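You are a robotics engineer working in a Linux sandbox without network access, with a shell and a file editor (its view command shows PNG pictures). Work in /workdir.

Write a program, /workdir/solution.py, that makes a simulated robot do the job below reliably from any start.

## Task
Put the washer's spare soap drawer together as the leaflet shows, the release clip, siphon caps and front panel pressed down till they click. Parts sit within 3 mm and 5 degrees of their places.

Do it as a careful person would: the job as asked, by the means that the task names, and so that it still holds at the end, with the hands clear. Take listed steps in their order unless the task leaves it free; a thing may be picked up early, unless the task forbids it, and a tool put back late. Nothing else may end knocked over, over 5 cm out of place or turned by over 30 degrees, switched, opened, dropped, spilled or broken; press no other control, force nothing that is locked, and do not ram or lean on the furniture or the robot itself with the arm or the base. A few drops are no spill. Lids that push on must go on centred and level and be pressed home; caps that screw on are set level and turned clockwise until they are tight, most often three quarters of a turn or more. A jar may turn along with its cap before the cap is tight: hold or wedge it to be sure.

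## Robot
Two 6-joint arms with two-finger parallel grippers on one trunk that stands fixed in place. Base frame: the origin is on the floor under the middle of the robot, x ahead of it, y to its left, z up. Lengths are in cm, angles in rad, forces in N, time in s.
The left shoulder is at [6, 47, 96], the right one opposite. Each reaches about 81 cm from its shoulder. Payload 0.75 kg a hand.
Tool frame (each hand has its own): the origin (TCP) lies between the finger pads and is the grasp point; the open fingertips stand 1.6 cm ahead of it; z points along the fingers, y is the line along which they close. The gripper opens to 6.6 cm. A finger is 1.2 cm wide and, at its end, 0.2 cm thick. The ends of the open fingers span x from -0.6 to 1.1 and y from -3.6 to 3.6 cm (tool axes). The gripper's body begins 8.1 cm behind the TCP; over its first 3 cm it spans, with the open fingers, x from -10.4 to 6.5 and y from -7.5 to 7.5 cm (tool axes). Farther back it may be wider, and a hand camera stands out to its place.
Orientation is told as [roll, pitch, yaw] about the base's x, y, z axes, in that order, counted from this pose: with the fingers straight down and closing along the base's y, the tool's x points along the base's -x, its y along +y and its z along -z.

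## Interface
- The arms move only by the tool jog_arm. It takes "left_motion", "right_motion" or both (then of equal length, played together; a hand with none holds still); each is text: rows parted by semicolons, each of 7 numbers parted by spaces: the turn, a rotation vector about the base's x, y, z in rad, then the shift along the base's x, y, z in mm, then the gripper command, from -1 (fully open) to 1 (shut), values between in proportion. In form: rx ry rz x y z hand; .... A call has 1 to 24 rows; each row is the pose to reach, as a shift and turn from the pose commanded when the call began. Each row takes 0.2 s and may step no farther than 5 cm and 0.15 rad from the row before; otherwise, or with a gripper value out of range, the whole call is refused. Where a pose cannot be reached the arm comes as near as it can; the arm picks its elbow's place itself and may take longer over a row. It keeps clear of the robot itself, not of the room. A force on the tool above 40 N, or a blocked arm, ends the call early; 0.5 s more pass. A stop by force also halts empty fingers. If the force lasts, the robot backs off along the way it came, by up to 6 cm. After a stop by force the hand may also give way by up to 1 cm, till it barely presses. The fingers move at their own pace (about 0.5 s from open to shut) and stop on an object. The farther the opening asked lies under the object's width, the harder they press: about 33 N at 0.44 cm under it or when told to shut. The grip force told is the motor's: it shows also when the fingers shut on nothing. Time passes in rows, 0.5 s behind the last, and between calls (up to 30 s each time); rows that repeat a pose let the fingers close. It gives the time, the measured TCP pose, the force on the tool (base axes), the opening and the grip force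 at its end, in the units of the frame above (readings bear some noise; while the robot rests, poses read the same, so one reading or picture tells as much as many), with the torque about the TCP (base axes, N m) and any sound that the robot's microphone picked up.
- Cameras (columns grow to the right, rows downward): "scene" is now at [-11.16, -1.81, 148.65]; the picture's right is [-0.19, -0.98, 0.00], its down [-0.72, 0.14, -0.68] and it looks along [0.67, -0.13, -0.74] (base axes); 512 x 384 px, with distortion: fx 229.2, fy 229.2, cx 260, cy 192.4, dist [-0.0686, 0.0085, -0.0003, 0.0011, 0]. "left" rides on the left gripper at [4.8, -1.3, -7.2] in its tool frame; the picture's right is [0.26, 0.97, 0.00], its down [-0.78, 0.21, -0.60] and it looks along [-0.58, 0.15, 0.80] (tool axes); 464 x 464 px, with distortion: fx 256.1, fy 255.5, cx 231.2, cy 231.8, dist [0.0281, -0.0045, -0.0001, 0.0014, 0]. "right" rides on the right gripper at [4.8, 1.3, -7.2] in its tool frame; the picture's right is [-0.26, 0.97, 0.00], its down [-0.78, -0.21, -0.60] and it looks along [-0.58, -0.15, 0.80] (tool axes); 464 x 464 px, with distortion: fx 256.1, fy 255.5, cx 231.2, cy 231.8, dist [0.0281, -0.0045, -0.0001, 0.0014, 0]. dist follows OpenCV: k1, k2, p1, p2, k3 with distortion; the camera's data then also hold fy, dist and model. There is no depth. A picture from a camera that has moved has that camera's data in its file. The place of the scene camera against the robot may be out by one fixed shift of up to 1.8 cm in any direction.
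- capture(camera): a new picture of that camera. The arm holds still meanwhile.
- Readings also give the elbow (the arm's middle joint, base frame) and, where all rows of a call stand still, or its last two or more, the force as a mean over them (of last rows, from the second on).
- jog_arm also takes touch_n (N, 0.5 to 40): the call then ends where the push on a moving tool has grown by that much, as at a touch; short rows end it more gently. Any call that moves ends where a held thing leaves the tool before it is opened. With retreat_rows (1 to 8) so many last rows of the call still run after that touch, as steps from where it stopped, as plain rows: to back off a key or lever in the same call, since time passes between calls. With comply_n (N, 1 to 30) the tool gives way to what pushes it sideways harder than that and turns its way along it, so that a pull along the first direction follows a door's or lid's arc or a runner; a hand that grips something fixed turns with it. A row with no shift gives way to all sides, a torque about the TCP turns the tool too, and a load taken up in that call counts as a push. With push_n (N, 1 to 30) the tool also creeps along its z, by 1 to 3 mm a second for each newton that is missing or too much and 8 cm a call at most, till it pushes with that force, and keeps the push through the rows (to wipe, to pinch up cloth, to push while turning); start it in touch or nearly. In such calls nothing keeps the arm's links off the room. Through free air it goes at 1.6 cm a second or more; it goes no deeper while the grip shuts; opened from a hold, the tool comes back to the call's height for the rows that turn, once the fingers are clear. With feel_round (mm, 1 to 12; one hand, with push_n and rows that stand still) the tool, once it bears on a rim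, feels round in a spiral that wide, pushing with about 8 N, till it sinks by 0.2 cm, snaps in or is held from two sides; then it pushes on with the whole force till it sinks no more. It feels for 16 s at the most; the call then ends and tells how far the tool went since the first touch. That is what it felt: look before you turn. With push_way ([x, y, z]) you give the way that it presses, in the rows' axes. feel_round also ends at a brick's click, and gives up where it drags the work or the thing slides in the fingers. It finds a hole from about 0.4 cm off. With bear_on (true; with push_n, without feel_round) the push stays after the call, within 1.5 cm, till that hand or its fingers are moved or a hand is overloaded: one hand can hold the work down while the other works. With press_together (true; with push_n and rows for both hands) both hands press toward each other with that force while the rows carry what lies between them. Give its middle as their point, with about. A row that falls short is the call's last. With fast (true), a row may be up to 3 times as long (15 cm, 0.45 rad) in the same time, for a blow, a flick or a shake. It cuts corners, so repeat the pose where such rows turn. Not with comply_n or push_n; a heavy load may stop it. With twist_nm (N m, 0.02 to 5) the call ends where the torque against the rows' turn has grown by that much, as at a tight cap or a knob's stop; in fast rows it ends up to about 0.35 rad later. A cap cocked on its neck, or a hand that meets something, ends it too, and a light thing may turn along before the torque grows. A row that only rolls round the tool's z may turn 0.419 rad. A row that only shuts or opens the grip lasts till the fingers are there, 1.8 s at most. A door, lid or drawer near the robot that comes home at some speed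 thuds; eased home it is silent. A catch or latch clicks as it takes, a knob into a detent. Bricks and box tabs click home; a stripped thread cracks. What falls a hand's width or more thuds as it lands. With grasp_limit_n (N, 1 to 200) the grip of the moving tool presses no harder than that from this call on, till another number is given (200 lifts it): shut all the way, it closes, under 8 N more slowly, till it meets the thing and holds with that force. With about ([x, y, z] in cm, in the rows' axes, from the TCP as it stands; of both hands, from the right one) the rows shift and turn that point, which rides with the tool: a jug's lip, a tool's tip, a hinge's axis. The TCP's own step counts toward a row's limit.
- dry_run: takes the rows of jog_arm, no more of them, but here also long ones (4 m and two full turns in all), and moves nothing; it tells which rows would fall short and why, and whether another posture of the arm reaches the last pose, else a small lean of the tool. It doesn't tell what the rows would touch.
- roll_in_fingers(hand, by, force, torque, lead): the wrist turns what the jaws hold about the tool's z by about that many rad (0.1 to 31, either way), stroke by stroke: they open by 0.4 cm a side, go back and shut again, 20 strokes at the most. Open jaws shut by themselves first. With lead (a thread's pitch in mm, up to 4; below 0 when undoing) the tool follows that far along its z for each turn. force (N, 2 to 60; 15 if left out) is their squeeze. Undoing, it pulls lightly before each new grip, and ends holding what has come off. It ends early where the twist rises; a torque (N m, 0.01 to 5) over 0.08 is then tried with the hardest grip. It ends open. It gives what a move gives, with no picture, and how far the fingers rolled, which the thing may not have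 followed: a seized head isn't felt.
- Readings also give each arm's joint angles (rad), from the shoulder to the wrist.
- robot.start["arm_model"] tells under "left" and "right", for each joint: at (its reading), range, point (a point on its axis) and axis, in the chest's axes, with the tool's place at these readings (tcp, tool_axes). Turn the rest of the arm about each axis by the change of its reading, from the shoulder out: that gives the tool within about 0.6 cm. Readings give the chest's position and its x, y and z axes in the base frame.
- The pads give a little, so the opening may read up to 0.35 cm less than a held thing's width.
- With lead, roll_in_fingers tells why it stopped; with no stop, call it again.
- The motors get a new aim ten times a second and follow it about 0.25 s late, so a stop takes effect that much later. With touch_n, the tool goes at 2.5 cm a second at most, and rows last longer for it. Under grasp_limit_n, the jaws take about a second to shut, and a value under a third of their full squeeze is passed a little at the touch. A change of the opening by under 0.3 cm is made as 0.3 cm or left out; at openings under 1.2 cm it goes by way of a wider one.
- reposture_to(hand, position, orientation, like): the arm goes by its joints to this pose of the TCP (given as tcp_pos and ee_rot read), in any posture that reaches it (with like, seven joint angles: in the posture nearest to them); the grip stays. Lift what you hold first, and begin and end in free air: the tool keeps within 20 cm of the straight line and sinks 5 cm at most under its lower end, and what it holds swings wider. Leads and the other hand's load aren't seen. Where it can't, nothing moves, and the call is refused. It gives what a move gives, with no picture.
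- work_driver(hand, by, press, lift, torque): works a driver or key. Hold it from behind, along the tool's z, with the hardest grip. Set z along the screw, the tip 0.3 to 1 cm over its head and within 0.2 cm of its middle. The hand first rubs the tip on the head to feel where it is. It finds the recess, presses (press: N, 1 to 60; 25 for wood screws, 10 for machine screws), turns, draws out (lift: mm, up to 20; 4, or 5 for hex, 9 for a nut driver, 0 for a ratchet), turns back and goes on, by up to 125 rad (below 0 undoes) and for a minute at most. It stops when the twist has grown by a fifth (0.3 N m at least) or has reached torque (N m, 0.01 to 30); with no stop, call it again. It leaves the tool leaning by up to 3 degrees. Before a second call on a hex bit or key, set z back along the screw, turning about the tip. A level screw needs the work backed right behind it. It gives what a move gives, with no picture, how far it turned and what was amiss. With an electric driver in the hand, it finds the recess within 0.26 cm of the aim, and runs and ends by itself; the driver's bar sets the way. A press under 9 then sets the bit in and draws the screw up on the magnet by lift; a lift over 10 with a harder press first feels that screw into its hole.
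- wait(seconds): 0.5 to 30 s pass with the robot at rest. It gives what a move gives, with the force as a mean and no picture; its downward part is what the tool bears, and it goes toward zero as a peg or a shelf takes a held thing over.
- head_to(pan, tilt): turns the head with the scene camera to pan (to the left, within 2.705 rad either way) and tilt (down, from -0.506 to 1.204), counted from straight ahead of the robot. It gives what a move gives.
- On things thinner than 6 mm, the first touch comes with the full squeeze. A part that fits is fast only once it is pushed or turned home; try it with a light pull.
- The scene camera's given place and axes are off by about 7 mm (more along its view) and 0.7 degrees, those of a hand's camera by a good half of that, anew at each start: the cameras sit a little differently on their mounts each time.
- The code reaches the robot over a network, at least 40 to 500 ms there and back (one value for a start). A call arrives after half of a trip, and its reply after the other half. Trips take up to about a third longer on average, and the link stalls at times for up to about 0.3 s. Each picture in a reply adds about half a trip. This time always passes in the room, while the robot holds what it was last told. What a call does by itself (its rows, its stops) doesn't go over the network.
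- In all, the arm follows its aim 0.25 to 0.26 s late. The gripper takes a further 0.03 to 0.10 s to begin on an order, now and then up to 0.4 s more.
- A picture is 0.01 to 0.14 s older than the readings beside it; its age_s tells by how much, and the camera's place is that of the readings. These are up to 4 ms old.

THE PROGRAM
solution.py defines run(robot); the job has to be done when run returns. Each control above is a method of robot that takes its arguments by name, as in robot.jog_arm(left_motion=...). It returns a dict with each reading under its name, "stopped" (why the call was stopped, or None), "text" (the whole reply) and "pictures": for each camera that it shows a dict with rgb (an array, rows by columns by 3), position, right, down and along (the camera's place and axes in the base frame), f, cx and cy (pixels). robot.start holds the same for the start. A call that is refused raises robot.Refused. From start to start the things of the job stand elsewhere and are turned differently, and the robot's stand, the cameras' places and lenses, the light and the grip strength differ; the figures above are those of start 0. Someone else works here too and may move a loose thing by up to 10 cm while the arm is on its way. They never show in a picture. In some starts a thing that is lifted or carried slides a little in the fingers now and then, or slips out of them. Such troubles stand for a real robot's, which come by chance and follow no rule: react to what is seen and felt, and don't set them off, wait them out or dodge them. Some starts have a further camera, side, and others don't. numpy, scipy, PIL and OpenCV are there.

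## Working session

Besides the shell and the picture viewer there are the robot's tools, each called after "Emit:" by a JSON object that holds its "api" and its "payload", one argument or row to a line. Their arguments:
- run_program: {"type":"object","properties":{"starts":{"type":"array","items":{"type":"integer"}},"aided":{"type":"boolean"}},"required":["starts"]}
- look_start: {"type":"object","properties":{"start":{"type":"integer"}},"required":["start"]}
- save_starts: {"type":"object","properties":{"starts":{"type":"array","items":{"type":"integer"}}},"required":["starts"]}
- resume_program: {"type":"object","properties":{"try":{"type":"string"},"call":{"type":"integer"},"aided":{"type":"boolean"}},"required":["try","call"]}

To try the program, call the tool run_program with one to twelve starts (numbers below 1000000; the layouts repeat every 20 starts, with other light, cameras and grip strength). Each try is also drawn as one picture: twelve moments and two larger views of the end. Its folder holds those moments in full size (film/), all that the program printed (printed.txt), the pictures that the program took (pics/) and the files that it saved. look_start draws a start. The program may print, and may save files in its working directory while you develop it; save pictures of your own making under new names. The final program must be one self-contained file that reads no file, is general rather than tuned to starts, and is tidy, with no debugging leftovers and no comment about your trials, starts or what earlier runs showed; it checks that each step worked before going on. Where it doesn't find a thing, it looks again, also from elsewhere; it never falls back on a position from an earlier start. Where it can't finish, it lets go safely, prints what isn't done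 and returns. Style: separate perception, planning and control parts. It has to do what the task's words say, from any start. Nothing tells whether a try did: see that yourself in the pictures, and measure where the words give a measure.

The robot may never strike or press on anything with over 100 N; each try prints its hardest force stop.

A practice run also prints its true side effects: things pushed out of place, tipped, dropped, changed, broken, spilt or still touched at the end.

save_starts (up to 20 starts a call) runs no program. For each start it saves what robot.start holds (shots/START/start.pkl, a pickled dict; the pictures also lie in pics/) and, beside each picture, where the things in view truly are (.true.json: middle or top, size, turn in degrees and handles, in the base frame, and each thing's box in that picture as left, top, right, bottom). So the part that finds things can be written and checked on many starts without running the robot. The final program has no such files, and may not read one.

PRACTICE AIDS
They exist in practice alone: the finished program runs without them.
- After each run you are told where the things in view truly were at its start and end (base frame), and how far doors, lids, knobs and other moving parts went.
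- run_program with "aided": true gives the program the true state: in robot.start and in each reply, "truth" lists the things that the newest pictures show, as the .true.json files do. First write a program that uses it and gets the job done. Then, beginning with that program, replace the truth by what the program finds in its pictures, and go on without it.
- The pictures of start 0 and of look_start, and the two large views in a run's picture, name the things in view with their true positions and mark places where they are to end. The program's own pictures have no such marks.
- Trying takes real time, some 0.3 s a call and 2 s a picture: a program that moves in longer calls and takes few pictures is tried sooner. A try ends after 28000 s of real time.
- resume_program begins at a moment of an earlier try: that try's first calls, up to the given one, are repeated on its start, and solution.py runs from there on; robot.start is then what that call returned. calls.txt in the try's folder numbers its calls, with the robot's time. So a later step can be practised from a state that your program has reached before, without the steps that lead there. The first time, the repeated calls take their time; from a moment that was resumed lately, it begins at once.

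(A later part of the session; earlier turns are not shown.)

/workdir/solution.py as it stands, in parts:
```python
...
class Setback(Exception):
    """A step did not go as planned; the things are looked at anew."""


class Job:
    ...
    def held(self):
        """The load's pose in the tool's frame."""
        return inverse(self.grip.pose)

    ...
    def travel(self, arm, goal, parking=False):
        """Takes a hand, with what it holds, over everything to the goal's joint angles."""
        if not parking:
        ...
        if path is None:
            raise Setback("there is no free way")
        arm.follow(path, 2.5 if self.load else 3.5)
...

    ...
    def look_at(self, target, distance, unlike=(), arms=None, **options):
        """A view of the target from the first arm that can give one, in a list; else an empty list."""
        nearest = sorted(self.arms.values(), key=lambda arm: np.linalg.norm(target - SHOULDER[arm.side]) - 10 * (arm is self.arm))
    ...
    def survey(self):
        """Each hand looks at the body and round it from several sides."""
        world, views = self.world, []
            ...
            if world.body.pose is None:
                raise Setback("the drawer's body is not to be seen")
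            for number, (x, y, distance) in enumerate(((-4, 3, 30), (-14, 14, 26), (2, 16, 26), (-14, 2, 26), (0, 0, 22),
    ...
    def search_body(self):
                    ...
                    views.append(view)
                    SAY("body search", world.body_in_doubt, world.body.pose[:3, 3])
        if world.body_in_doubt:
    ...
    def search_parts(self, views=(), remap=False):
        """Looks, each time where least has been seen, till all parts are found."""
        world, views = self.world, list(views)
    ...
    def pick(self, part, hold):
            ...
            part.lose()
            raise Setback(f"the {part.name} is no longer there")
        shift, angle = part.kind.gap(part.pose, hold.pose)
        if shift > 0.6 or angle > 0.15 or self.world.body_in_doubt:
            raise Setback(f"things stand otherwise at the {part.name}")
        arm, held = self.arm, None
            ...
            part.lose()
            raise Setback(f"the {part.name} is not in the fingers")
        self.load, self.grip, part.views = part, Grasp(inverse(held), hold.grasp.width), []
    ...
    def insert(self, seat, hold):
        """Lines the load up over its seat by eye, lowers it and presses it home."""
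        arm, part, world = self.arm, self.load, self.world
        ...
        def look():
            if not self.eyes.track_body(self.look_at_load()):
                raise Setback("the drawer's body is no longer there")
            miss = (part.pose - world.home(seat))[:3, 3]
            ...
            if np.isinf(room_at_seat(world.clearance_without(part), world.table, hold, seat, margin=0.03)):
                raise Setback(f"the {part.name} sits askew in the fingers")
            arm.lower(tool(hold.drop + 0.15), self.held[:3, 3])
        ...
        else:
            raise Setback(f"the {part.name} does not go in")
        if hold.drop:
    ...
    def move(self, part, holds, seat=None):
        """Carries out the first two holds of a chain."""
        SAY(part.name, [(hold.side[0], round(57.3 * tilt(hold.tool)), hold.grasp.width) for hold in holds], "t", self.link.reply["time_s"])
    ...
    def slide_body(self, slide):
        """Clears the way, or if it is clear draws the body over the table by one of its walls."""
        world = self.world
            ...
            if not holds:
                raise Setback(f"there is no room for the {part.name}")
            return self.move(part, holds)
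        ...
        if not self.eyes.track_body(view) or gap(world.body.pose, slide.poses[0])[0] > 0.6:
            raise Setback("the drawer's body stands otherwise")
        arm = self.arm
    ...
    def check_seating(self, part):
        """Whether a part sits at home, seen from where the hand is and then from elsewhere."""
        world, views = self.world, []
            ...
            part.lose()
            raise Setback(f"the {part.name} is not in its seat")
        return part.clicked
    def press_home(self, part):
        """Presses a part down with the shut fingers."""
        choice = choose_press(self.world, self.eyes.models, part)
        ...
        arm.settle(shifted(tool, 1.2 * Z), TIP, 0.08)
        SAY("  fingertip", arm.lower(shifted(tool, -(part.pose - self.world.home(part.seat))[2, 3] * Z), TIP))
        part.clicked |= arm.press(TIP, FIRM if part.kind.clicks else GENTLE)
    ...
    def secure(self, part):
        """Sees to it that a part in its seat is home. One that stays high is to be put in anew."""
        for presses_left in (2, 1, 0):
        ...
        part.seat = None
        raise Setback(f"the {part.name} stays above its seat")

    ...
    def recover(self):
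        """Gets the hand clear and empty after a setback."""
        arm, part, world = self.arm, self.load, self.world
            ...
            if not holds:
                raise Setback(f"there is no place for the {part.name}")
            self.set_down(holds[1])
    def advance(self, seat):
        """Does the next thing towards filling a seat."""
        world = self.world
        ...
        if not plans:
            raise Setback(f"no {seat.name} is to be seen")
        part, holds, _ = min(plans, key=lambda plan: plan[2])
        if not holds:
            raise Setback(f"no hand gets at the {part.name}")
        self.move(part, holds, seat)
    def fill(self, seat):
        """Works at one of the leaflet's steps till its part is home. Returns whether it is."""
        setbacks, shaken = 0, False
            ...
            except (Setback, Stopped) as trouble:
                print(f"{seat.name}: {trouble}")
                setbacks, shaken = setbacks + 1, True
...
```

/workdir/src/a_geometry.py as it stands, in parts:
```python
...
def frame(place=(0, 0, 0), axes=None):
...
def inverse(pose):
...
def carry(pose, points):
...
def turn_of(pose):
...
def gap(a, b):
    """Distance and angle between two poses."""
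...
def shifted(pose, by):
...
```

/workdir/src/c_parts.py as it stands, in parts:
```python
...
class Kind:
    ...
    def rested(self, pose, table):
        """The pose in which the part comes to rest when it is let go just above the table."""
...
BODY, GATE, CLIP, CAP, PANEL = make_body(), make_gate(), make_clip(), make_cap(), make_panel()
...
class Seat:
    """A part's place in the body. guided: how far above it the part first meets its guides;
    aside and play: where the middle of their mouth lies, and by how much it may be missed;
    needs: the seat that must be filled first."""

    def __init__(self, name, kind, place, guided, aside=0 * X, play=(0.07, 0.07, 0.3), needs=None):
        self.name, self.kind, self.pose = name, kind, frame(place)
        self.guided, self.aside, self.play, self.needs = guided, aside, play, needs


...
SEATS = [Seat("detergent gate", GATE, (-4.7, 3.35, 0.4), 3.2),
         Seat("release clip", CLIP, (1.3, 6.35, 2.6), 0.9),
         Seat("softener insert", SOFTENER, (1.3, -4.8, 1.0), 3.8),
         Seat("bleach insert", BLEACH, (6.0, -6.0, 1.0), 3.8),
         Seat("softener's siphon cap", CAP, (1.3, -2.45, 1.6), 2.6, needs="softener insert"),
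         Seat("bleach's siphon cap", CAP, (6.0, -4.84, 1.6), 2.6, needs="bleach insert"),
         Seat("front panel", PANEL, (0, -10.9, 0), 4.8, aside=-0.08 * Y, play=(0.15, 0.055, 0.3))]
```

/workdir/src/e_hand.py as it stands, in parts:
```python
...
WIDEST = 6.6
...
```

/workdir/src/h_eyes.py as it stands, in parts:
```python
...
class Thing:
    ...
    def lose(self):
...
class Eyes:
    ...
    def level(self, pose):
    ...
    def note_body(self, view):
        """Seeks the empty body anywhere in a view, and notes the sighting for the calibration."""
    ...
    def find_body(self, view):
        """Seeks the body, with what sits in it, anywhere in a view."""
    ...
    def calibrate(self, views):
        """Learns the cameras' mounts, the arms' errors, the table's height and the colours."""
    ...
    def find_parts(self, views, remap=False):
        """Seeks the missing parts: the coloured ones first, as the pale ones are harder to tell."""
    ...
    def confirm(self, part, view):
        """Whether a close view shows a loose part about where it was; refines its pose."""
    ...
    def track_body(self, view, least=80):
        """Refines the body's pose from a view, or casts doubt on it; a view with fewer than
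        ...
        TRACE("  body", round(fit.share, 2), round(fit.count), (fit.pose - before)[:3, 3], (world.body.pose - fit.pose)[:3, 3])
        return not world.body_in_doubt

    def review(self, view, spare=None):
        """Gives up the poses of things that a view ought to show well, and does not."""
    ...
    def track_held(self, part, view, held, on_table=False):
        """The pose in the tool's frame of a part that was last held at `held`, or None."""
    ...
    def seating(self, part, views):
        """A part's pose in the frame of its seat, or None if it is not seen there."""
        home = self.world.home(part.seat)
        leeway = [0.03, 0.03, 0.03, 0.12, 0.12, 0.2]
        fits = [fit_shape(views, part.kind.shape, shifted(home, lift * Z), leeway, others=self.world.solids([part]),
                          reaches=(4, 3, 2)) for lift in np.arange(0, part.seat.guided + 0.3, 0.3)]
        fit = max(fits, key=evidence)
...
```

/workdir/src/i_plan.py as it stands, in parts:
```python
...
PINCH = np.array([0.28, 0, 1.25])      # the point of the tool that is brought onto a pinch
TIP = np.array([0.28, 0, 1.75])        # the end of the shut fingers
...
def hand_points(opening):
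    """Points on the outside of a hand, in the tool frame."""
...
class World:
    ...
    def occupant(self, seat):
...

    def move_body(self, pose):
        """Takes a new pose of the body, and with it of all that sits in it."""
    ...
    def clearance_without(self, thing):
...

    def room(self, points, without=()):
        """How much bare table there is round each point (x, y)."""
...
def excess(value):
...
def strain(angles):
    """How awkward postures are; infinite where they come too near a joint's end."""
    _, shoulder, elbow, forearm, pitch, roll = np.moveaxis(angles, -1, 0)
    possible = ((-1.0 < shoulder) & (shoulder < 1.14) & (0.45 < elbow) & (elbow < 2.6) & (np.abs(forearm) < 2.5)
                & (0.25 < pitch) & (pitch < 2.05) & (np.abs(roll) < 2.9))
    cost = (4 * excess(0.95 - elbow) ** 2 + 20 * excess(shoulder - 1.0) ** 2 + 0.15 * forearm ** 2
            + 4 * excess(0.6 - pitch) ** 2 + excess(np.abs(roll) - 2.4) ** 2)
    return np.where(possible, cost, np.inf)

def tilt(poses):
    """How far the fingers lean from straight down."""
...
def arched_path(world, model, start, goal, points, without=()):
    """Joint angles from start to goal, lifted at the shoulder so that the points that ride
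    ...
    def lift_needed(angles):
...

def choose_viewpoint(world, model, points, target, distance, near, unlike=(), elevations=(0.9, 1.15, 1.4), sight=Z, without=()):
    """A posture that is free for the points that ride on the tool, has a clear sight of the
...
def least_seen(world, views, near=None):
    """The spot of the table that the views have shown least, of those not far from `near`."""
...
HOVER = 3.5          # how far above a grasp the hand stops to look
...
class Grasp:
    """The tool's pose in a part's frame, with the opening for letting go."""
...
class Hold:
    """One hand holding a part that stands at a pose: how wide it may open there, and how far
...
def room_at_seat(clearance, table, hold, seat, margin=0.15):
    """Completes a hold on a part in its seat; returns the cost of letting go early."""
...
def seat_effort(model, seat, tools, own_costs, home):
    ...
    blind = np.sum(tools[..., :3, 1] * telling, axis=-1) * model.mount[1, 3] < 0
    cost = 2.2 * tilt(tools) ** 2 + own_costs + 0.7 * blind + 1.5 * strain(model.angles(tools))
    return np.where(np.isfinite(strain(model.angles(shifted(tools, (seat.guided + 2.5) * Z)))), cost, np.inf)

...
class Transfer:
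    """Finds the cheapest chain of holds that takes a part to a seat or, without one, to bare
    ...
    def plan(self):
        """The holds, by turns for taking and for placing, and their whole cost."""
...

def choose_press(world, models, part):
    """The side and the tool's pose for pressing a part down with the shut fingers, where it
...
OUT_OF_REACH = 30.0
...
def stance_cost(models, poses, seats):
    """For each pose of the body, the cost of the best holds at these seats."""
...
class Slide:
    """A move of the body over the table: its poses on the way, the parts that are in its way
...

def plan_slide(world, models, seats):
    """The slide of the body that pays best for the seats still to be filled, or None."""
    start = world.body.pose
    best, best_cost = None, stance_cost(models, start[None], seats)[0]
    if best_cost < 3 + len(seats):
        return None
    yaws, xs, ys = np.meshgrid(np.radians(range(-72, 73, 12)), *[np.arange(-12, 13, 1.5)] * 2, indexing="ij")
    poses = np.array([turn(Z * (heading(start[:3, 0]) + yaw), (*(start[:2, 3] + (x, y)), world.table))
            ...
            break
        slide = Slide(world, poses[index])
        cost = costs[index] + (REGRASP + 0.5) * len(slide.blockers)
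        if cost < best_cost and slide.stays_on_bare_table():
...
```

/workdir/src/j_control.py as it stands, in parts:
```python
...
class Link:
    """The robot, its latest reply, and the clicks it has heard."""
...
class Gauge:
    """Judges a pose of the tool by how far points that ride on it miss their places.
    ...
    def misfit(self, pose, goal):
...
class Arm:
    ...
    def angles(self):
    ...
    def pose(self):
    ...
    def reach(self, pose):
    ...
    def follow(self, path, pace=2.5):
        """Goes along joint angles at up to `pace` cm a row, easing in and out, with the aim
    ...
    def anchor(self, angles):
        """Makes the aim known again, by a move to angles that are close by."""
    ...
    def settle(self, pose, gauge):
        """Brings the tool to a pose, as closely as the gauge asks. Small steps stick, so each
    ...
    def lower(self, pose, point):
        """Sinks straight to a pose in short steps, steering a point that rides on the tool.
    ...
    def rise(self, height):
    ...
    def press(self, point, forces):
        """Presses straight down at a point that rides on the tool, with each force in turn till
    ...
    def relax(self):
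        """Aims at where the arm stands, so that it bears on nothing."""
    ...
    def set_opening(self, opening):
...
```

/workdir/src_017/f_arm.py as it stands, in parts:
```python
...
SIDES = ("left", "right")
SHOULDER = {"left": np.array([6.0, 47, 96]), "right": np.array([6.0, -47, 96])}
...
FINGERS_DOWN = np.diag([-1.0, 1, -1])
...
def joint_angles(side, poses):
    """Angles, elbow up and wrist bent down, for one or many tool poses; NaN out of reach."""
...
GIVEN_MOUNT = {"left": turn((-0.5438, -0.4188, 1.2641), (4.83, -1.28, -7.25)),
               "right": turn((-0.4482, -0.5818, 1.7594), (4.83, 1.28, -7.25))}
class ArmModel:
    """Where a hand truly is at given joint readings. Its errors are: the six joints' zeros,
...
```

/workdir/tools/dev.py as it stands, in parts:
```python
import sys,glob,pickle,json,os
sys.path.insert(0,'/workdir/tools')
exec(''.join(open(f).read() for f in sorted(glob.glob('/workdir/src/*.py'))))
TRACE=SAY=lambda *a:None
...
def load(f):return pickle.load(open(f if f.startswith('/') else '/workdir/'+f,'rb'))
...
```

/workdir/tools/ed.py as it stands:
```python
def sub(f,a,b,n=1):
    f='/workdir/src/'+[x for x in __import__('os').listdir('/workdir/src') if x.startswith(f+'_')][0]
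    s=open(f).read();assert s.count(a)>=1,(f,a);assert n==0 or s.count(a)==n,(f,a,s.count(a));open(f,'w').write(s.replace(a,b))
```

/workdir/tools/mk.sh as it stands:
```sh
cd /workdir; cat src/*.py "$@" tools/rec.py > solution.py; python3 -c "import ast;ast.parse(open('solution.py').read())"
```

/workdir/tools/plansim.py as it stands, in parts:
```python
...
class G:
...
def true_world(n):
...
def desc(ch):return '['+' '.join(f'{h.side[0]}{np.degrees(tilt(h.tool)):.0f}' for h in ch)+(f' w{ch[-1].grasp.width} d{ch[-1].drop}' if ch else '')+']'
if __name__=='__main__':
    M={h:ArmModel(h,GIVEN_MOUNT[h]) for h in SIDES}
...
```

```bash
cd /workdir; python3 - <<'E'
import sys;sys.path.insert(0,'/workdir/tools')
from ed import sub
sub('c','''    aside and play: where the middle of their mouth lies, and by how much it may be missed;
    needs: the seat that must be filled first."""

    def __init__(self, name, kind, place, guided, aside=0 * X, play=(0.07, 0.07, 0.3), needs=None):
        self.name, self.kind, self.pose = name, kind, frame(place)
        self.guided, self.aside, self.play, self.needs = guided, aside, play, needs
''','''    aside and play: where the middle of their mouth lies, and by how much it may be missed."""

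    def __init__(self, name, kind, place, guided, aside=0 * X, play=(0.07, 0.07, 0.3)):
        self.name, self.kind, self.pose = name, kind, frame(place)
        self.guided, self.aside, self.play = guided, aside, play
''')
sub('c',', needs="softener insert"','');sub('c',', needs="bleach insert"','')
sub('i','(shoulder < 1.14)','(shoulder < 1.19)')
sub('i','''    cost = (4 * excess(0.95 - elbow) ** 2 + 20 * excess(shoulder - 1.0) ** 2 + 0.15 * forearm ** 2
            + 4 * excess(0.6 - pitch) ** 2 + excess(np.abs(roll) - 2.4) ** 2)
''','''    cost = (4 * excess(0.95 - elbow) ** 2 + 20 * excess(shoulder - 1.0) ** 2 + 300 * excess(shoulder - 1.12) ** 2
            + 0.15 * forearm ** 2 + 4 * excess(0.6 - pitch) ** 2 + excess(np.abs(roll) - 2.4) ** 2)
''')
sub('i','''    cost = 2.2 * tilt(tools) ** 2 + own_costs + 0.7 * blind + 1.5 * strain(model.angles(tools))
''','''    pressing = 0.08 * seat.kind.clicks * np.eye(6)[1]
    cost = 2.2 * tilt(tools) ** 2 + own_costs + 0.7 * blind + 1.5 * strain(model.angles(tools) + pressing)
''')
sub('i','''    def move_body(self, pose):''','''    def without(self, things):
        other = copy.copy(self)
        other.things = [thing for thing in self.things if thing not in things]
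        return other

    def move_body(self, pose):''')
sub('i','''    def room(self, points, without=()):''','''    def lift_needed(self, points, without, least):
        """How far points must rise, from `least` on, to be clear of everything."""
        return next((lift for lift in np.arange(least, 9, 0.5) if self.clearance(points + lift * Z, without) > 1.4), 9)

    def room(self, points, without=()):''')
sub('i','''def choose_press(''','''def room_wanted(world, models, part):
    """For a part that is hemmed in: where the hand would be if what hinders it were away."""
    neighbours = [other for other in world.loose if other is not part]
    for away in (neighbours, neighbours + world.drawer):
        holds, _ = Transfer(world.without(away), models, part).plan()
        if holds:
            return carry(holds[0].tool, hand_points(holds[0].opening))
    return None


def choose_press(''')
sub('i','''def plan_slide(world, models, seats):
    """The slide of the body that pays best for the seats still to be filled, or None."""
    start = world.body.pose
    best, best_cost = None, stance_cost(models, start[None], seats)[0]
    if best_cost < 3 + len(seats):
        return None
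''','''def plan_slide(world, models, keep_free=None):
    """The slide of the body that pays best for the seats still to be filled, or None.
    keep_free: points that it has to get clear of."""
    start, seats = world.body.pose, [seat for seat in SEATS if not world.occupant(seat)]
    best, best_cost = None, stance_cost(models, start[None], seats)[0] + (keep_free is not None) * OUT_OF_REACH / 2
    if best_cost < 3 + len(seats):
        return None
''')
sub('i','''        slide = Slide(world, poses[index])
''','''        if keep_free is not None and BODY.shape.clearance(carry(inverse(poses[index]), keep_free), 2) < 1.5:
            continue
        slide = Slide(world, poses[index])
''')
sub('h','''        """A part's pose in the frame of its seat, or None if it is not seen there."""
        home = self.world.home(part.seat)
''','''        """A part's pose in the frame of its seat, or None if it is not seen there."""
        home, body = self.world.home(part.seat), self.world.body.pose
        for view in views:
            view.pose, view.body = body @ inverse(view.body) @ view.pose, body
''')
sub('h','''        return not world.body_in_doubt
''','''        view.body = world.body.pose
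        return not world.body_in_doubt
''')
E
cat > src/k_job.py <<'E'


# ======================================================================================
# The job
# ======================================================================================

OUTWARD = {"left": 1, "right": -1}
FIRM, GENTLE = (14, 24, 34, 44, 56), (6,)           # forces for parts that click, and for the others
PAST_THE_LOAD = np.array([0, -0.5, 1])              # where a camera sees past what its hand holds


class Setback(Exception):
    """A step did not go as planned; the things are looked at anew."""


class Job:
    def __init__(self, robot):
        self.link, self.world = Link(robot), World()
        self.arms = {side: Arm(self.link, side, ArmModel(side, GIVEN_MOUNT[side])) for side in SIDES}
        self.eyes = Eyes(self.link, self.arms, self.world)
        self.busy = set(SIDES)              # the arms that are not parked
        self.arm = self.arms["left"]        # the arm that moved last
        self.load = self.grip = None        # the part in its hand, and the grasp that it has on it
        self.shunned = []                   # the sides and grasps that have failed

    @property
    def held(self):
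        """The load's pose in the tool's frame."""
        return inverse(self.grip.pose)

    # ---- getting about

    def outline(self, arm):
        """Points on a hand and on what it holds, in the tool's frame."""
        points = hand_points(round(max(arm.opening, arm.asked_opening), 1))
        return np.concatenate([points, carry(self.held, self.load.kind.skin)]) if self.load else points

    def travel(self, arm, goal, parking=False):
        """Takes a hand, with what it holds, over everything to the goal's joint angles."""
        if not parking:
            for side in self.busy - {arm.side}:
                self.park(self.arms[side])
            self.busy.add(arm.side)
        self.arm = arm
        path = arched_path(self.world, arm.model, arm.angles, goal, self.outline(arm), [self.load])
        if path is None:
            raise Setback("there is no free way")
        arm.follow(path, 2.5 if self.load else 3.5)
        if arm.adrift:
            arm.anchor(goal)

    def park(self, arm):
        self.travel(arm, joint_angles(arm.side, frame((26, 38 * OUTWARD[arm.side], 103), FINGERS_DOWN)), parking=True)
        self.busy.discard(arm.side)

    def lift(self, least=HOVER):
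        """Takes the hand straight up till it is clear."""
        height = self.world.lift_needed(carry(self.arm.pose, self.outline(self.arm)), [self.load], least)
        if height:
            self.arm.rise(height)

    def look(self):
        view = self.eyes.look(self.arm)
        if self.load:
            self.load.pose = view.tool @ self.held
        return view

    def look_at(self, target, distance, unlike=(), arms=None, **options):
        """A view of the target from the first arm that can give one, in a list; else an empty list."""
        nearest = sorted(self.arms.values(), key=lambda arm: np.linalg.norm(target - SHOULDER[arm.side]) - 10 * (arm is self.arm))
        for arm in [self.arm] if self.load else arms or nearest:
            points = self.outline(arm) if self.load else hand_points(WIDEST)
            goal = choose_viewpoint(self.world.without([self.load]), arm.model, points, np.array(target, float), distance,
                                    arm.angles, [view.pose for view in unlike], PAST_THE_LOAD if self.load else Z, **options)
            if goal is not None:
                arm.asked_opening = 0 if self.load else WIDEST
                with contextlib.suppress(Setback, Stopped):
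                    self.travel(arm, goal)
                    return [self.look()]
        return []

    # ---- finding things

    def survey(self):
        """Each hand looks at the body and round it from several sides."""
        world, views = self.world, []
        for side, arm in self.arms.items():
            own, out = [], OUTWARD[side]
            for x, y in ((46, 5 + 4 * out), (42, 20 * out), (50, -5 * out), (32, 0), (52, 28 * out)):
                if world.body.pose is None:
                    for view in self.look_at((x, y, world.table), 32, own, [arm]):
                        self.eyes.note_body(view)
                        own.append(view)
            if world.body.pose is None:
                raise Setback("the drawer's body is not to be seen")
            for number, (x, y, distance) in enumerate(((-4, 3, 30), (-14, 14, 26), (2, 16, 26), (-14, 2, 26), (0, 0, 22),
                                                       (-4, 8, 24), (-6, 0, 26), (-4, 6, 28), (-6, 4, 24), (-3, 3, 26))):
                if number < 6 or sum(sighting[0] == side for sighting in self.eyes.sightings) < 6:
                    for view in self.look_at(world.body.middle + (x, y * out, 0), distance, own, [arm]):
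                        self.eyes.note_body(view)
                        own.append(view)
            views += own
        self.eyes.calibrate(views)
        self.eyes.find_parts(views, remap=True)
        self.search_parts(12, views, remap=True)

    def search_body(self):
        world, views = self.world, []
        for x, y, distance in ((-3, 0, 27), (0, 0, 32), (-4, 9, 28), (-4, -9, 28), (-12, 0, 28), (3, 0, 24)):
            if world.body_in_doubt:
                for view in self.look_at(world.body.middle + (x, y, 0), distance, views):
                    self.eyes.find_body(view)
                    views.append(view)
                    TRACE("body search", world.body_in_doubt, world.body.pose[:3, 3])
        if world.body_in_doubt:
            raise Setback("the drawer's body is not to be seen")

    def search_parts(self, looks, views=(), remap=False):
        """Looks, each time where least has been seen, till all parts are found."""
        world, views = self.world, list(views)
        for _ in range(looks):
            missing = [part for part in world.parts if part.pose is None]
            if not missing:
                return
            spot = least_seen(world, views, missing[0].last_seen)
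            TRACE("search", [part.name for part in missing], spot)
            views += self.look_at(spot, 22, views[-2:], elevations=(1.15, 1.4)) or self.look_at(spot, 26, views[-2:])
            if len(views) > 2:
                self.eyes.find_parts(views, remap)

    # ---- taking and placing

    def hover(self, hold):
        arm = self.arms[hold.side]
        arm.asked_opening = hold.opening
        self.travel(arm, arm.reach(shifted(hold.tool, HOVER * Z)))
        return self.look()

    def close_on(self, thing, hold):
        """From above a hold, goes down and shuts the fingers on a thing. Returns whether they hold it."""
        arm = self.arm
        thing.pose = thing.pose @ hold.twin
        tool = thing.pose @ hold.grasp.pose
        arm.settle(shifted(tool, HOVER * Z), Gauge(PINCH, (0.15, 0.15, 0.4)))
        miss = arm.lower(tool, PINCH)
        if miss[2] < 0.5:
            arm.set_opening(0)
        TRACE("  grasp", miss, "opening", arm.opening, hold.grasp.width)
        return miss[2] < 0.5 and abs(arm.opening - hold.grasp.width + 0.1) < 0.35

    def pick(self, part, hold):
        view = self.hover(hold)
        there = self.eyes.confirm(part, view)
        self.eyes.review(view, part)
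        if not there:
            part.lose()
            raise Setback(f"the {part.name} is no longer there")
        shift, angle = part.kind.gap(part.pose, hold.pose)
        if shift > 0.6 or angle > 0.15 or self.world.body_in_doubt:
            raise Setback(f"things stand otherwise at the {part.name}")
        held = None
        if self.close_on(part, hold):
            held = self.eyes.track_held(part, self.look(), inverse(self.arm.pose) @ part.pose, on_table=True)
        if held is None:
            self.shunned.append((hold.side, hold.grasp))
            self.let_go(hold.opening)
            part.lose()
            raise Setback(f"the {part.name} is not in the fingers")
        self.load, self.grip, part.views = part, Grasp(inverse(held), hold.grasp.width), []
        self.lift()

    def let_go(self, opening, rise=HOVER):
        self.load = None
        self.arm.set_opening(opening)
        self.lift(rise)

    def look_at_load(self):
        """A view in which the load's pose in the fingers has been found anew."""
        view, part = self.look(), self.load
        held = self.eyes.track_held(part, view, self.held)
        if held is None or self.arm.opening < self.grip.width - 0.5:
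            raise Setback(f"the {part.name} is not seen in the fingers")
        self.grip, part.pose = Grasp(inverse(held), self.grip.width), view.tool @ held
        return view

    def set_down(self, hold):
        arm, part = self.arm, self.load

        def tool(height):
            return shifted(hold.pose @ hold.twin, height * Z) @ self.grip.pose

        self.travel(arm, arm.reach(tool(HOVER)))
        self.eyes.review(self.look_at_load(), part)
        middle = carry(self.held, part.kind.shape.middle)
        arm.settle(tool(1.2), Gauge(middle, (0.25, 0.25, 0.4)))
        miss = arm.lower(tool(-0.1), middle)
        TRACE("  down", miss)
        arm.relax()
        part.pose = part.kind.rested(arm.pose @ self.held, self.world.table)
        self.let_go(hold.opening)

    def insert(self, seat, hold):
        """Lines the load up over its seat by eye, lowers it and presses it home."""
        arm, part, world = self.arm, self.load, self.world

        def tool(offset):
            return world.home(seat) @ frame(offset) @ hold.twin @ self.grip.pose

        def gauge():
            return Gauge(carry(self.held, part.kind.ends), seat.play, world.body.pose[:3, :3])

        def look():
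            if not self.eyes.track_body(self.look_at_load()):
                raise Setback("the drawer's body is no longer there")
            TRACE("  miss", (inverse(world.home(seat)) @ part.pose)[:3, 3], np.degrees(turn_of(inverse(world.home(seat)) @ part.pose @ inverse(hold.twin))))

        self.travel(arm, arm.reach(tool((seat.guided + 2.5) * Z)))
        look()
        for aside in np.outer((1, 1, 1.8, 0.3), seat.aside):
            for _ in range(4):
                mouth = aside + (seat.guided + 0.45) * Z
                arm.settle(tool(mouth), gauge())
                look()
                if gauge().misfit(arm.pose, tool(mouth)) < 1.4:
                    break
            hold = Hold(arm.side, self.grip, world.home(seat), hold.twin)
            if np.isinf(room_at_seat(world.clearance_without(part), world.table, hold, seat, margin=0.03)):
                raise Setback(f"the {part.name} sits askew in the fingers")
            arm.lower(tool(aside + (hold.drop + 0.15) * Z), self.held[:3, 3])
            arm.relax()
            look()
            height = (part.pose - world.home(seat))[2, 3]
            if height < hold.drop + 0.5:
                break
            TRACE("  blocked")
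            arm.rise(seat.guided + 1 - height)
        else:
            raise Setback(f"the {part.name} does not go in")
        if not hold.drop:
            part.clicked = arm.press(self.held[:3, 3], FIRM if part.kind.clicks else GENTLE)
        part.seat, part.pose = seat, world.home(seat)
        TRACE("  clicked", part.clicked, "drop", hold.drop)
        self.let_go(self.grip.loose, max(HOVER, seat.guided + 1 - hold.drop))

    def move(self, part, holds, seat=None):
        """Carries out the first two holds of a chain."""
        TRACE(part.name, [(hold.side[0], round(57.3 * tilt(hold.tool)), hold.grasp.width) for hold in holds], "t", self.link.reply["time_s"])
        self.pick(part, holds[0])
        if seat and len(holds) == 2:
            self.insert(seat, holds[1])
        else:
            self.set_down(holds[1])

    # ---- making room

    def put_aside(self, part, keep_out):
        holds, _ = Transfer(self.world, self.eyes.models, part, keep_out=keep_out, shunned=self.shunned).plan()
        if not holds:
            raise Setback(f"there is no room for the {part.name}")
        self.move(part, holds)

    def slide_body(self, slide):
        """Clears the way, or if it is clear draws the body over the table by one of its walls."""
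        world = self.world
        TRACE("slide", (slide.poses[-1] - slide.poses[0])[:2, 3], np.degrees(gap(slide.poses[-1], slide.poses[0])[1]).round())
        if slide.blockers:
            return self.put_aside(slide.blockers[0], slide.distance)
        view = self.hover(slide.hold)
        if not self.eyes.track_body(view) or gap(world.body.pose, slide.poses[0])[0] > 0.6:
            raise Setback("the drawer's body stands otherwise")
        arm = self.arm
        try:
            if self.close_on(world.body, slide.hold):
                grasp = inverse(world.body.pose) @ arm.pose
                arm.follow([arm.reach(pose @ grasp) for pose in slide.poses], 0.8)
                arm.relax()
                world.move_body(self.eyes.level(arm.pose @ inverse(grasp)))
        finally:
            world.body_in_doubt = True
            self.let_go(slide.hold.opening)

    def make_room(self, part):
        """Moves one thing that keeps the hands from a part."""
        world = self.world
        hand = room_wanted(world, self.eyes.models, part)
        if hand is not None:
            for other in world.loose:
                if other is not part and other.kind.shape.clearance(carry(inverse(other.pose), hand), 2) < 1:
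                    return self.put_aside(other, lambda points: np.linalg.norm(points - part.middle[:2], axis=-1) - 9)
            slide = plan_slide(world, self.eyes.models, hand) if world.clearance(hand, [part]) < 1 else None
            if slide:
                return self.slide_body(slide)
        part.lose()
        raise Setback(f"no hand gets at the {part.name}")

    # ---- checking

    def seen_at_home(self, part, views):
        """Whether the views show a part at home; None if they do not show it in its seat at all."""
        found = self.eyes.seating(part, views) if views else None
        if found is None:
            return None
        part.pose = self.world.home(part.seat) @ found
        shift, angle = part.kind.gap(found, frame())
        TRACE("  seating", part.name, found[:3, 3], round(np.degrees(angle), 1))
        return shift < 0.25 and angle < 0.06

    def check_seating(self, part):
        """Whether a part sits at home, seen from where the hand is and then from elsewhere."""
        world, views = self.world, []
        for attempt in range(3):
            target = carry(world.home(part.seat), part.kind.shape.middle + 2 * Z)
            new = self.look_at(target, 17, views, elevations=(0.7, 0.95), without=[part, world.body]) if attempt else [self.look()]
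            views += [view for view in new if self.eyes.track_body(view)]
            at_home = self.seen_at_home(part, views)
            if at_home:
                return True
        if world.body_in_doubt:
            raise Setback("the drawer's body is no longer there")
        if at_home is None and not part.clicked:
            part.lose()
            raise Setback(f"the {part.name} is not in its seat")
        return False

    def press_home(self, part):
        """Presses a part down with the shut fingers."""
        world = self.world
        choice = choose_press(world, self.eyes.models, part)
        if choice is None:
            return
        arm, before = self.arms[choice[0]], world.body.pose
        arm.asked_opening = 0
        self.travel(arm, arm.reach(shifted(choice[1], HOVER * Z)))
        if not self.eyes.track_body(self.look()):
            raise Setback("the drawer's body is no longer there")
        tool = world.body.pose @ inverse(before) @ choice[1]
        arm.settle(shifted(tool, 1.2 * Z), Gauge(TIP, (0.08, 0.08, 0.3)))
        miss = arm.lower(shifted(tool, -(part.pose - world.home(part.seat))[2, 3] * Z), TIP)
        part.clicked |= arm.press(TIP, FIRM if part.kind.clicks else GENTLE)
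        TRACE("  fingertip", miss, "clicked", part.clicked)
        self.lift()

    def secure(self, part):
        """Sees to it that a part in its seat is home. One that stays high is to be put in anew."""
        for presses_left in (2, 1, 0):
            seated = self.check_seating(part)
            if (seated and (part.clicked or not part.kind.clicks)) or ((seated or part.clicked) and not presses_left):
                return
            if presses_left:
                self.press_home(part)
        part.seat = None
        raise Setback(f"the {part.name} stays above its seat")

    def inspect(self):
        """Looks the whole drawer over. Returns the seats whose parts are not seen at home."""
        world, views = self.world, []
        for target in ((0, -7, 5), (3, -3, 5), (-2, 4, 3)):
            new = self.look_at(carry(world.body.pose, target), 22, views, elevations=(0.95, 1.2), without=world.drawer)
            views += [view for view in new if self.eyes.track_body(view)]
        return [seat for seat in SEATS if not self.seen_at_home(world.occupant(seat), views)]

    # ---- the leaflet's steps

    def recover(self):
        """Gets the hand clear and empty after a setback."""
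        arm, part, world = self.arm, self.load, self.world
        if part and arm.opening < max(self.grip.width - 0.5, 0.08):
            part.pose, self.load = arm.pose @ self.held, None
            part.lose()
        self.lift(0)
        self.search_body()
        if self.load:
            part.pose = arm.pose @ self.held
            holds, _ = Transfer(world, self.eyes.models, part, grip=(arm.side, self.grip)).plan()
            if not holds:
                raise Setback(f"there is no place for the {part.name}")
            self.set_down(holds[1])

    def advance(self, seat):
        """Does the next thing towards filling a seat."""
        world = self.world
        self.search_body()
        self.search_parts(4 if any(part.kind is seat.kind for part in world.loose) else 12)
        slide = plan_slide(world, self.eyes.models)
        if slide:
            return self.slide_body(slide)
        plans = [(part, *Transfer(world, self.eyes.models, part, seat, shunned=self.shunned).plan())
                 for part in world.loose if part.kind is seat.kind]
        if not plans:
            raise Setback(f"no {seat.name} is to be seen")
        part, holds, _ = min(plans, key=lambda plan: plan[2])
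        if holds:
            self.move(part, holds, seat)
        else:
            self.make_room(part)

    def fill(self, seat):
        """Works at one of the leaflet's steps till its part is home."""
        setbacks, shaken = 0, False
        for _ in range(20):
            try:
                if shaken:
                    self.recover()
                    shaken = False
                if self.world.occupant(seat):
                    return self.secure(self.world.occupant(seat))
                self.advance(seat)
            except (Setback, Stopped) as trouble:
                print(f"{seat.name}: {trouble}")
                setbacks, shaken = setbacks + 1, True
                if setbacks > 6:
                    break
        raise Setback(f"the {seat.name} could not be put in")

    def withdraw(self):
        """Puts down what is still held, and takes both hands away."""
        with contextlib.suppress(Setback, Stopped):
            if self.load:
                self.recover()
        for arm in sorted(self.arms.values(), key=lambda arm: arm is not self.arm):
            with contextlib.suppress(Setback, Stopped):
                self.park(arm)


def run(robot):
    job, to_do = Job(robot), list(SEATS)
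    try:
        job.survey()
        for last_round in (False, True):
            while to_do:
                job.fill(to_do[0])
                to_do.pop(0)
            if not last_round:
                to_do = job.inspect()
    except (Setback, Stopped) as trouble:
        print(f"Stopping: {trouble}. Not done: {', '.join(seat.name for seat in to_do)}.")
    job.withdraw()
E
python3 - <<'E'
import sys;sys.path.insert(0,'/workdir/tools')
from ed import sub
sub('i','unlike=(), elevations=(0.9, 1.15, 1.4), sight=Z, without=()):','unlike, sight, elevations=(0.9, 1.15, 1.4), without=()):')
s=open('/workdir/tools/plansim.py').read()
s=s[:s.index("if __name__")]+'''def simulate(w,M):
    s='';ok=True;total=0
    def park(b,ko):
        ch,c=Transfer(w,M,b,keep_out=ko).plan()
        if ch:b.pose=ch[-1].pose
        return f' aside {b.name[:4]}'+desc(ch),bool(ch)
    def doslide(sl):
        if sl.blockers:return park(sl.blockers[0],sl.distance)
        d=sl.poses[-1][:2,3]-w.body.pose[:2,3];t=f' SLIDE {d} {np.degrees(turn_of(sl.poses[-1]@inverse(w.body.pose))[2]):.0f} {desc([sl.hold])}'
        w.move_body(sl.poses[-1]);return t,True
    for seat in SEATS:
        for it in range(7):
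            sl=plan_slide(w,M)
            if sl:t,ok=doslide(sl)
            else:
                part,ch,c=min([(p,*Transfer(w,M,p,seat).plan()) for p in w.loose if p.kind is seat.kind],key=lambda p:p[2])
                if ch:
                    s+=f' {seat.name[:4]} {c:.1f}{desc(ch)};';part.pose=w.home(seat);part.seat=seat;break
                hand=room_wanted(w,M,part);t,ok=f' NOHOLD {part.name} {part.middle}',False
                if hand is not None:
                    o=[o for o in w.loose if o is not part and o.kind.shape.clearance(carry(inverse(o.pose),hand),2)<1]
                    if o:t,ok=park(o[0],lambda p:np.linalg.norm(p-part.middle[:2],axis=-1)-9)
                    else:
                        sl=plan_slide(w,M,hand) if w.clearance(hand,[part])<1 else None
                        if sl:t,ok=doslide(sl)
                        else:t+=' (no slide)'
                    t=' ROOM'+t
            s+=t
            if not ok:return s+' FAIL'
        else:return s+' LOOP FAIL'
    return s
if __name__=='__main__':
    M={h:ArmModel(h,GIVEN_MOUNT[h]) for h in SIDES}
    for n in map(int,sys.argv[1:]):
        t=time.time();s=simulate(true_world(n),M);print(n,s,f'{time.time()-t:.0f}s',flush=True)
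'''
open('/workdir/tools/plansim.py','w').write(s)
E
cat tools/dev.py | head -12
export OMP_NUM_THREADS=1; (python3 tools/plansim.py 0 1 2 3 4 5 6 7 8 9 > /tmp/pa.txt 2>&1 &  python3 tools/plansim.py 10 11 12 13 14 15 16 17 18 19 > /tmp/pb.txt 2>&1; wait); cat /tmp/pa.txt /tmp/pb.txt
```

```text
import sys,glob,pickle,json,os
sys.path.insert(0,'/workdir/tools')
exec(''.join(open(f).read() for f in sorted(glob.glob('/workdir/src/*.py'))))
TRACE=SAY=lambda *a:None
np.set_printoptions(precision=2,suppress=True,linewidth=200)
def load(f):return pickle.load(open(f if f.startswith('/') else '/workdir/'+f,'rb'))
def overlay(view,items,z=2,crop=None,title='',gain=True):
    im=view.rgb[:,:,::-1].copy();im[view.blocked]*=0.7
    if gain:im=np.clip((im/np.percentile(im,99))**0.8*230,0,255)
    im=cv2.resize(im.astype(np.uint8),None,fx=z,fy=z,interpolation=cv2.INTER_CUBIC);allp=[]
    for k,(sh,T) in enumerate(items):
        px=seen_edges(view,sh,T,[o for j,o in enumerate(items) if j!=k])[1];allp.append(px)
0  dete 0.1[l10 l10 w1.4 d0.0]; rele 7.0[r20 r20 l30 l30 w2.4 d0.0]; soft 0.2[l0 l0 w4.3 d0.25]; blea 1.1[r10 r10 w4.3 d1.5]; soft 0.4[l20 l20 w1.8 d0.0]; blea 5.4[r20 r20 r30 r60 w1.8 d0.0]; fron 0.1[l0 l0 w1.4 d0.0]; 9s
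1  dete 0.0[l0 l0 w1.4 d0.0]; SLIDE [-3.  3.] -24 [l0 w0.3 d0.0] rele 2.9[r20 r20 l20 l20 w2.4 d0.0]; soft 0.5[l10 l10 w4.3 d0.25]; blea 2.8[l30 l30 w0.3 d0.5]; soft 3.9[r30 r60 l10 l10 w1.8 d0.0]; blea 4.0[r30 r60 l20 l20 w1.8 d0.0]; fron 5.5[r35 r60 l10 l10 w1.4 d0.0]; 10s
2  dete 0.7[l20 l20 w3.2 d0.0]; rele 4.0[r10 r10 l30 l30 w3.2 d0.0]; soft 0.2[l0 l0 w4.3 d0.25]; blea 2.3[l10 l10 w0.3 d1.5]; soft 0.8[r30 r30 w1.8 d0.0]; blea 5.1[r0 r0 r30 r60 w1.8 d0.0]; fron 0.1[l0 l0 w1.4 d0.0]; 7s
3  dete 0.1[l10 l10 w1.4 d0.0]; rele 4.0[r20 r20 l30 l30 w2.4 d0.0]; soft 0.2[l0 l0 w4.3 d0.25]; blea 1.3[l10 l10 w4.3 d1.5]; soft 0.9[r30 r30 w1.8 d0.0]; blea 0.4[r20 r20 w1.8 d0.0]; fron 0.0[l0 l0 w1.4 d0.0]; 2s
4  dete 1.0[l30 l30 w1.4 d0.0]; rele 0.7[r20 r20 w3.2 d0.0]; soft 3.8[l0 l0 l30 l30 w4.3 d0.5]; blea 5.9[r0 r0 l30 l30 w4.3 d1.75]; soft 0.9[r30 r30 w1.8 d0.0]; blea 7.3[r0 r0 r30 r60 r40 r40 w1.8 d0.0]; fron 5.1[r0 r0 r40 r40 w1.4 d0.0]; 9s
5  dete 0.4[l10 l10 w1.4 d0.0]; rele 5.1[r20 r20 l40 l40 w2.4 d0.0]; soft 0.3[l10 l10 w4.3 d0.25]; blea 1.6[r20 r20 w4.3 d1.5]; soft 0.2[l10 l10 w1.8 d0.0]; blea 0.4[r20 r20 w1.8 d0.0]; fron 0.0[l0 l0 w1.4 d0.0]; 2s
6  dete 0.0[l0 l0 w1.4 d0.0]; rele 3.5[r20 r20 l20 l20 w2.4 d0.0]; soft 1.1[l0 l0 w0.3 d0.0]; blea 1.7[r20 r20 w4.3 d1.5]; soft 2.0[r40 r40 w1.8 d0.0]; blea 5.3[r0 r0 r30 r60 w1.8 d0.0]; fron 0.3[l10 l10 w1.4 d0.0]; 6s
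7  dete 0.6[l20 l20 w1.4 d0.0]; rele 13.3[r30 r30 l0 l0 l50 l50 w2.4 d0.0]; soft 0.5[l10 l10 w4.3 d0.25]; blea 1.1[r10 r10 w4.3 d1.5]; soft 0.5[r20 r20 w1.8 d0.0]; blea 5.1[r0 r0 r30 r60 w1.8 d0.0]; fron 0.1[r10 r10 w1.4 d0.0]; 8s
8  aside fron[r5 r5 w1.95 d0.0] SLIDE [-12.    4.5] 0 [l20 w0.3 d0.0] dete 0.3[l0 l0 w3.2 d0.0]; rele 6.4[r10 r10 l20 l20 w2.4 d0.0]; soft 0.3[l0 l0 w4.3 d0.25]; blea 1.2[r10 r10 w4.3 d1.5]; soft 0.5[r20 r20 w1.8 d0.0]; blea 0.1[r10 r10 w1.8 d0.0]; fron 4.7[r45 r50 r20 r20 w1.4 d0.0]; 18s
9  dete 4.8[l40 l40 w1.4 d0.0]; rele 1.6[r30 r30 w3.2 d0.0]; soft 1.1[l0 l0 w4.3 d0.25]; blea 1.3[l10 l10 w4.3 d1.5]; soft 1.1[l30 l30 w1.8 d0.0]; blea 1.7[r40 r40 w1.8 d0.0]; fron 0.0[l0 l0 w1.4 d0.0]; 2s
10  aside siph[r0 r0 w1.8 d0.0] SLIDE [-1.5 -3. ] 12 [r20 w0.3 d0.0] dete 1.1[l30 l30 w1.4 d0.0]; rele 4.9[r20 r20 r40 r40 w2.4 d0.0]; soft 3.7[l10 l10 r10 r10 w4.3 d0.25]; blea 1.0[r0 r0 w4.3 d1.5]; soft 0.2[r10 r10 w1.8 d0.0]; blea 0.0[r0 r0 w1.8 d0.0]; fron 0.1[r10 r10 w1.4 d0.0]; 22s
11  dete 4.9[l0 l0 r40 r40 w1.4 d0.0]; rele 3.8[r10 r10 r20 r20 w3.2 d0.0]; soft 0.9[l20 l20 w4.3 d0.5]; blea 3.3[r40 r40 w4.3 d1.75]; soft 1.5[r30 r30 w1.8 d0.0]; blea 0.9[r30 r30 w1.8 d0.0]; fron 0.8[l10 l10 w1.4 d0.0]; 2s
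12  dete 0.0[l0 l0 w1.4 d0.0]; rele 5.6[r30 r30 l30 l30 w3.2 d0.0]; soft 0.2[l0 l0 w4.3 d0.25]; blea 2.4[l10 l10 w0.3 d1.5]; soft 1.7[l40 l40 w1.8 d0.0]; blea 5.4[r10 r10 r30 r60 w1.8 d0.0]; fron 0.1[l0 l0 w1.4 d0.0]; 6s
13  dete 0.5[l20 l20 w1.4 d0.0]; rele 11.4[r10 r10 l10 l10 l50 l50 w2.4 d0.0]; soft 2.2[l0 l0 w0.3 d1.5]; blea 1.4[r10 r10 w4.3 d1.5]; soft 0.6[r20 r20 w1.8 d0.0]; blea 0.1[r10 r10 w1.8 d0.0]; fron 0.1[l0 l0 w1.4 d0.0]; 3s
14  dete 0.8[l20 l20 w3.2 d0.0]; rele 3.9[r10 r10 r30 r30 w3.2 d0.0]; soft 0.4[l10 l10 w4.3 d0.25]; blea 1.2[r10 r10 w4.3 d1.5]; soft 0.3[r10 r10 w1.8 d0.0]; blea 0.0[r0 r0 w1.8 d0.0]; fron 0.3[r10 r10 w1.4 d0.0]; 2s
15  dete 0.0[l0 l0 w1.4 d0.0]; ROOM SLIDE [0. 6.] 0 [l0 w0.3 d0.0] rele 2.1[l40 l40 w3.2 d0.0]; soft 0.4[l10 l10 w4.3 d0.25]; blea 1.5[l20 l20 w4.3 d1.5]; soft 0.1[l10 l10 w1.8 d0.0]; blea 6.5[l30 l30 r30 r60 l10 l10 w1.8 d0.0]; fron 4.6[l35 l60 l0 l0 w1.4 d0.0]; 11s
16  dete 0.1[l10 l10 w1.4 d0.0]; rele 5.0[r10 r10 l20 l20 w2.4 d0.0]; soft 0.2[l0 l0 w4.3 d0.25]; blea 1.5[r20 r20 w4.3 d1.5]; soft 0.9[r30 r30 w1.8 d0.0]; blea 0.3[r10 r10 w1.8 d0.0]; fron 0.0[l0 l0 w1.4 d0.0]; 2s
17  dete 8.0[l10 l10 r50 r50 w1.4 d0.0]; rele 5.8[r0 r0 r40 r40 w2.4 d0.0]; soft 1.7[r30 r30 w4.3 d0.5]; blea 1.1[r0 r0 w4.3 d1.5]; soft 0.3[r10 r10 w1.8 d0.0]; blea 0.0[r0 r0 w1.8 d0.0]; fron 7.1[l5 l5 r45 r50 r0 r0 w1.4 d0.0]; 2s
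18  SLIDE [-3.  -1.5] -24 [l20 w0.3 d0.0] dete 4.6[l0 l0 r40 r40 w1.4 d0.0]; rele 1.5[r30 r30 w3.2 d0.0]; soft 1.5[l10 l10 w4.3 d0.25]; blea 1.9[r10 r10 w4.3 d1.5]; soft 0.7[r20 r20 w1.8 d0.0]; blea 0.1[r10 r10 w1.8 d0.0]; fron 7.1[l5 l5 l45 l50 l0 l0 w1.4 d0.0]; 10s
19  dete 0.0[l0 l0 w1.4 d0.0]; rele 4.2[r20 r20 l30 l30 w2.4 d0.0]; soft 1.2[l20 l20 w4.3 d0.5]; blea 5.8[r0 r0 l30 l30 w0.3 d0.5]; soft 0.9[l30 l30 w1.8 d0.0]; blea 5.9[r0 r0 r30 r60 w1.8 d0.0]; fron 6.2[l45 l50 r20 r20 w1.4 d0.0]; 5s
```

```bash
cd /workdir; sh tools/mk.sh; python3 -m pyflakes solution.py 2>/dev/null | head
```

```text
(no output)
```

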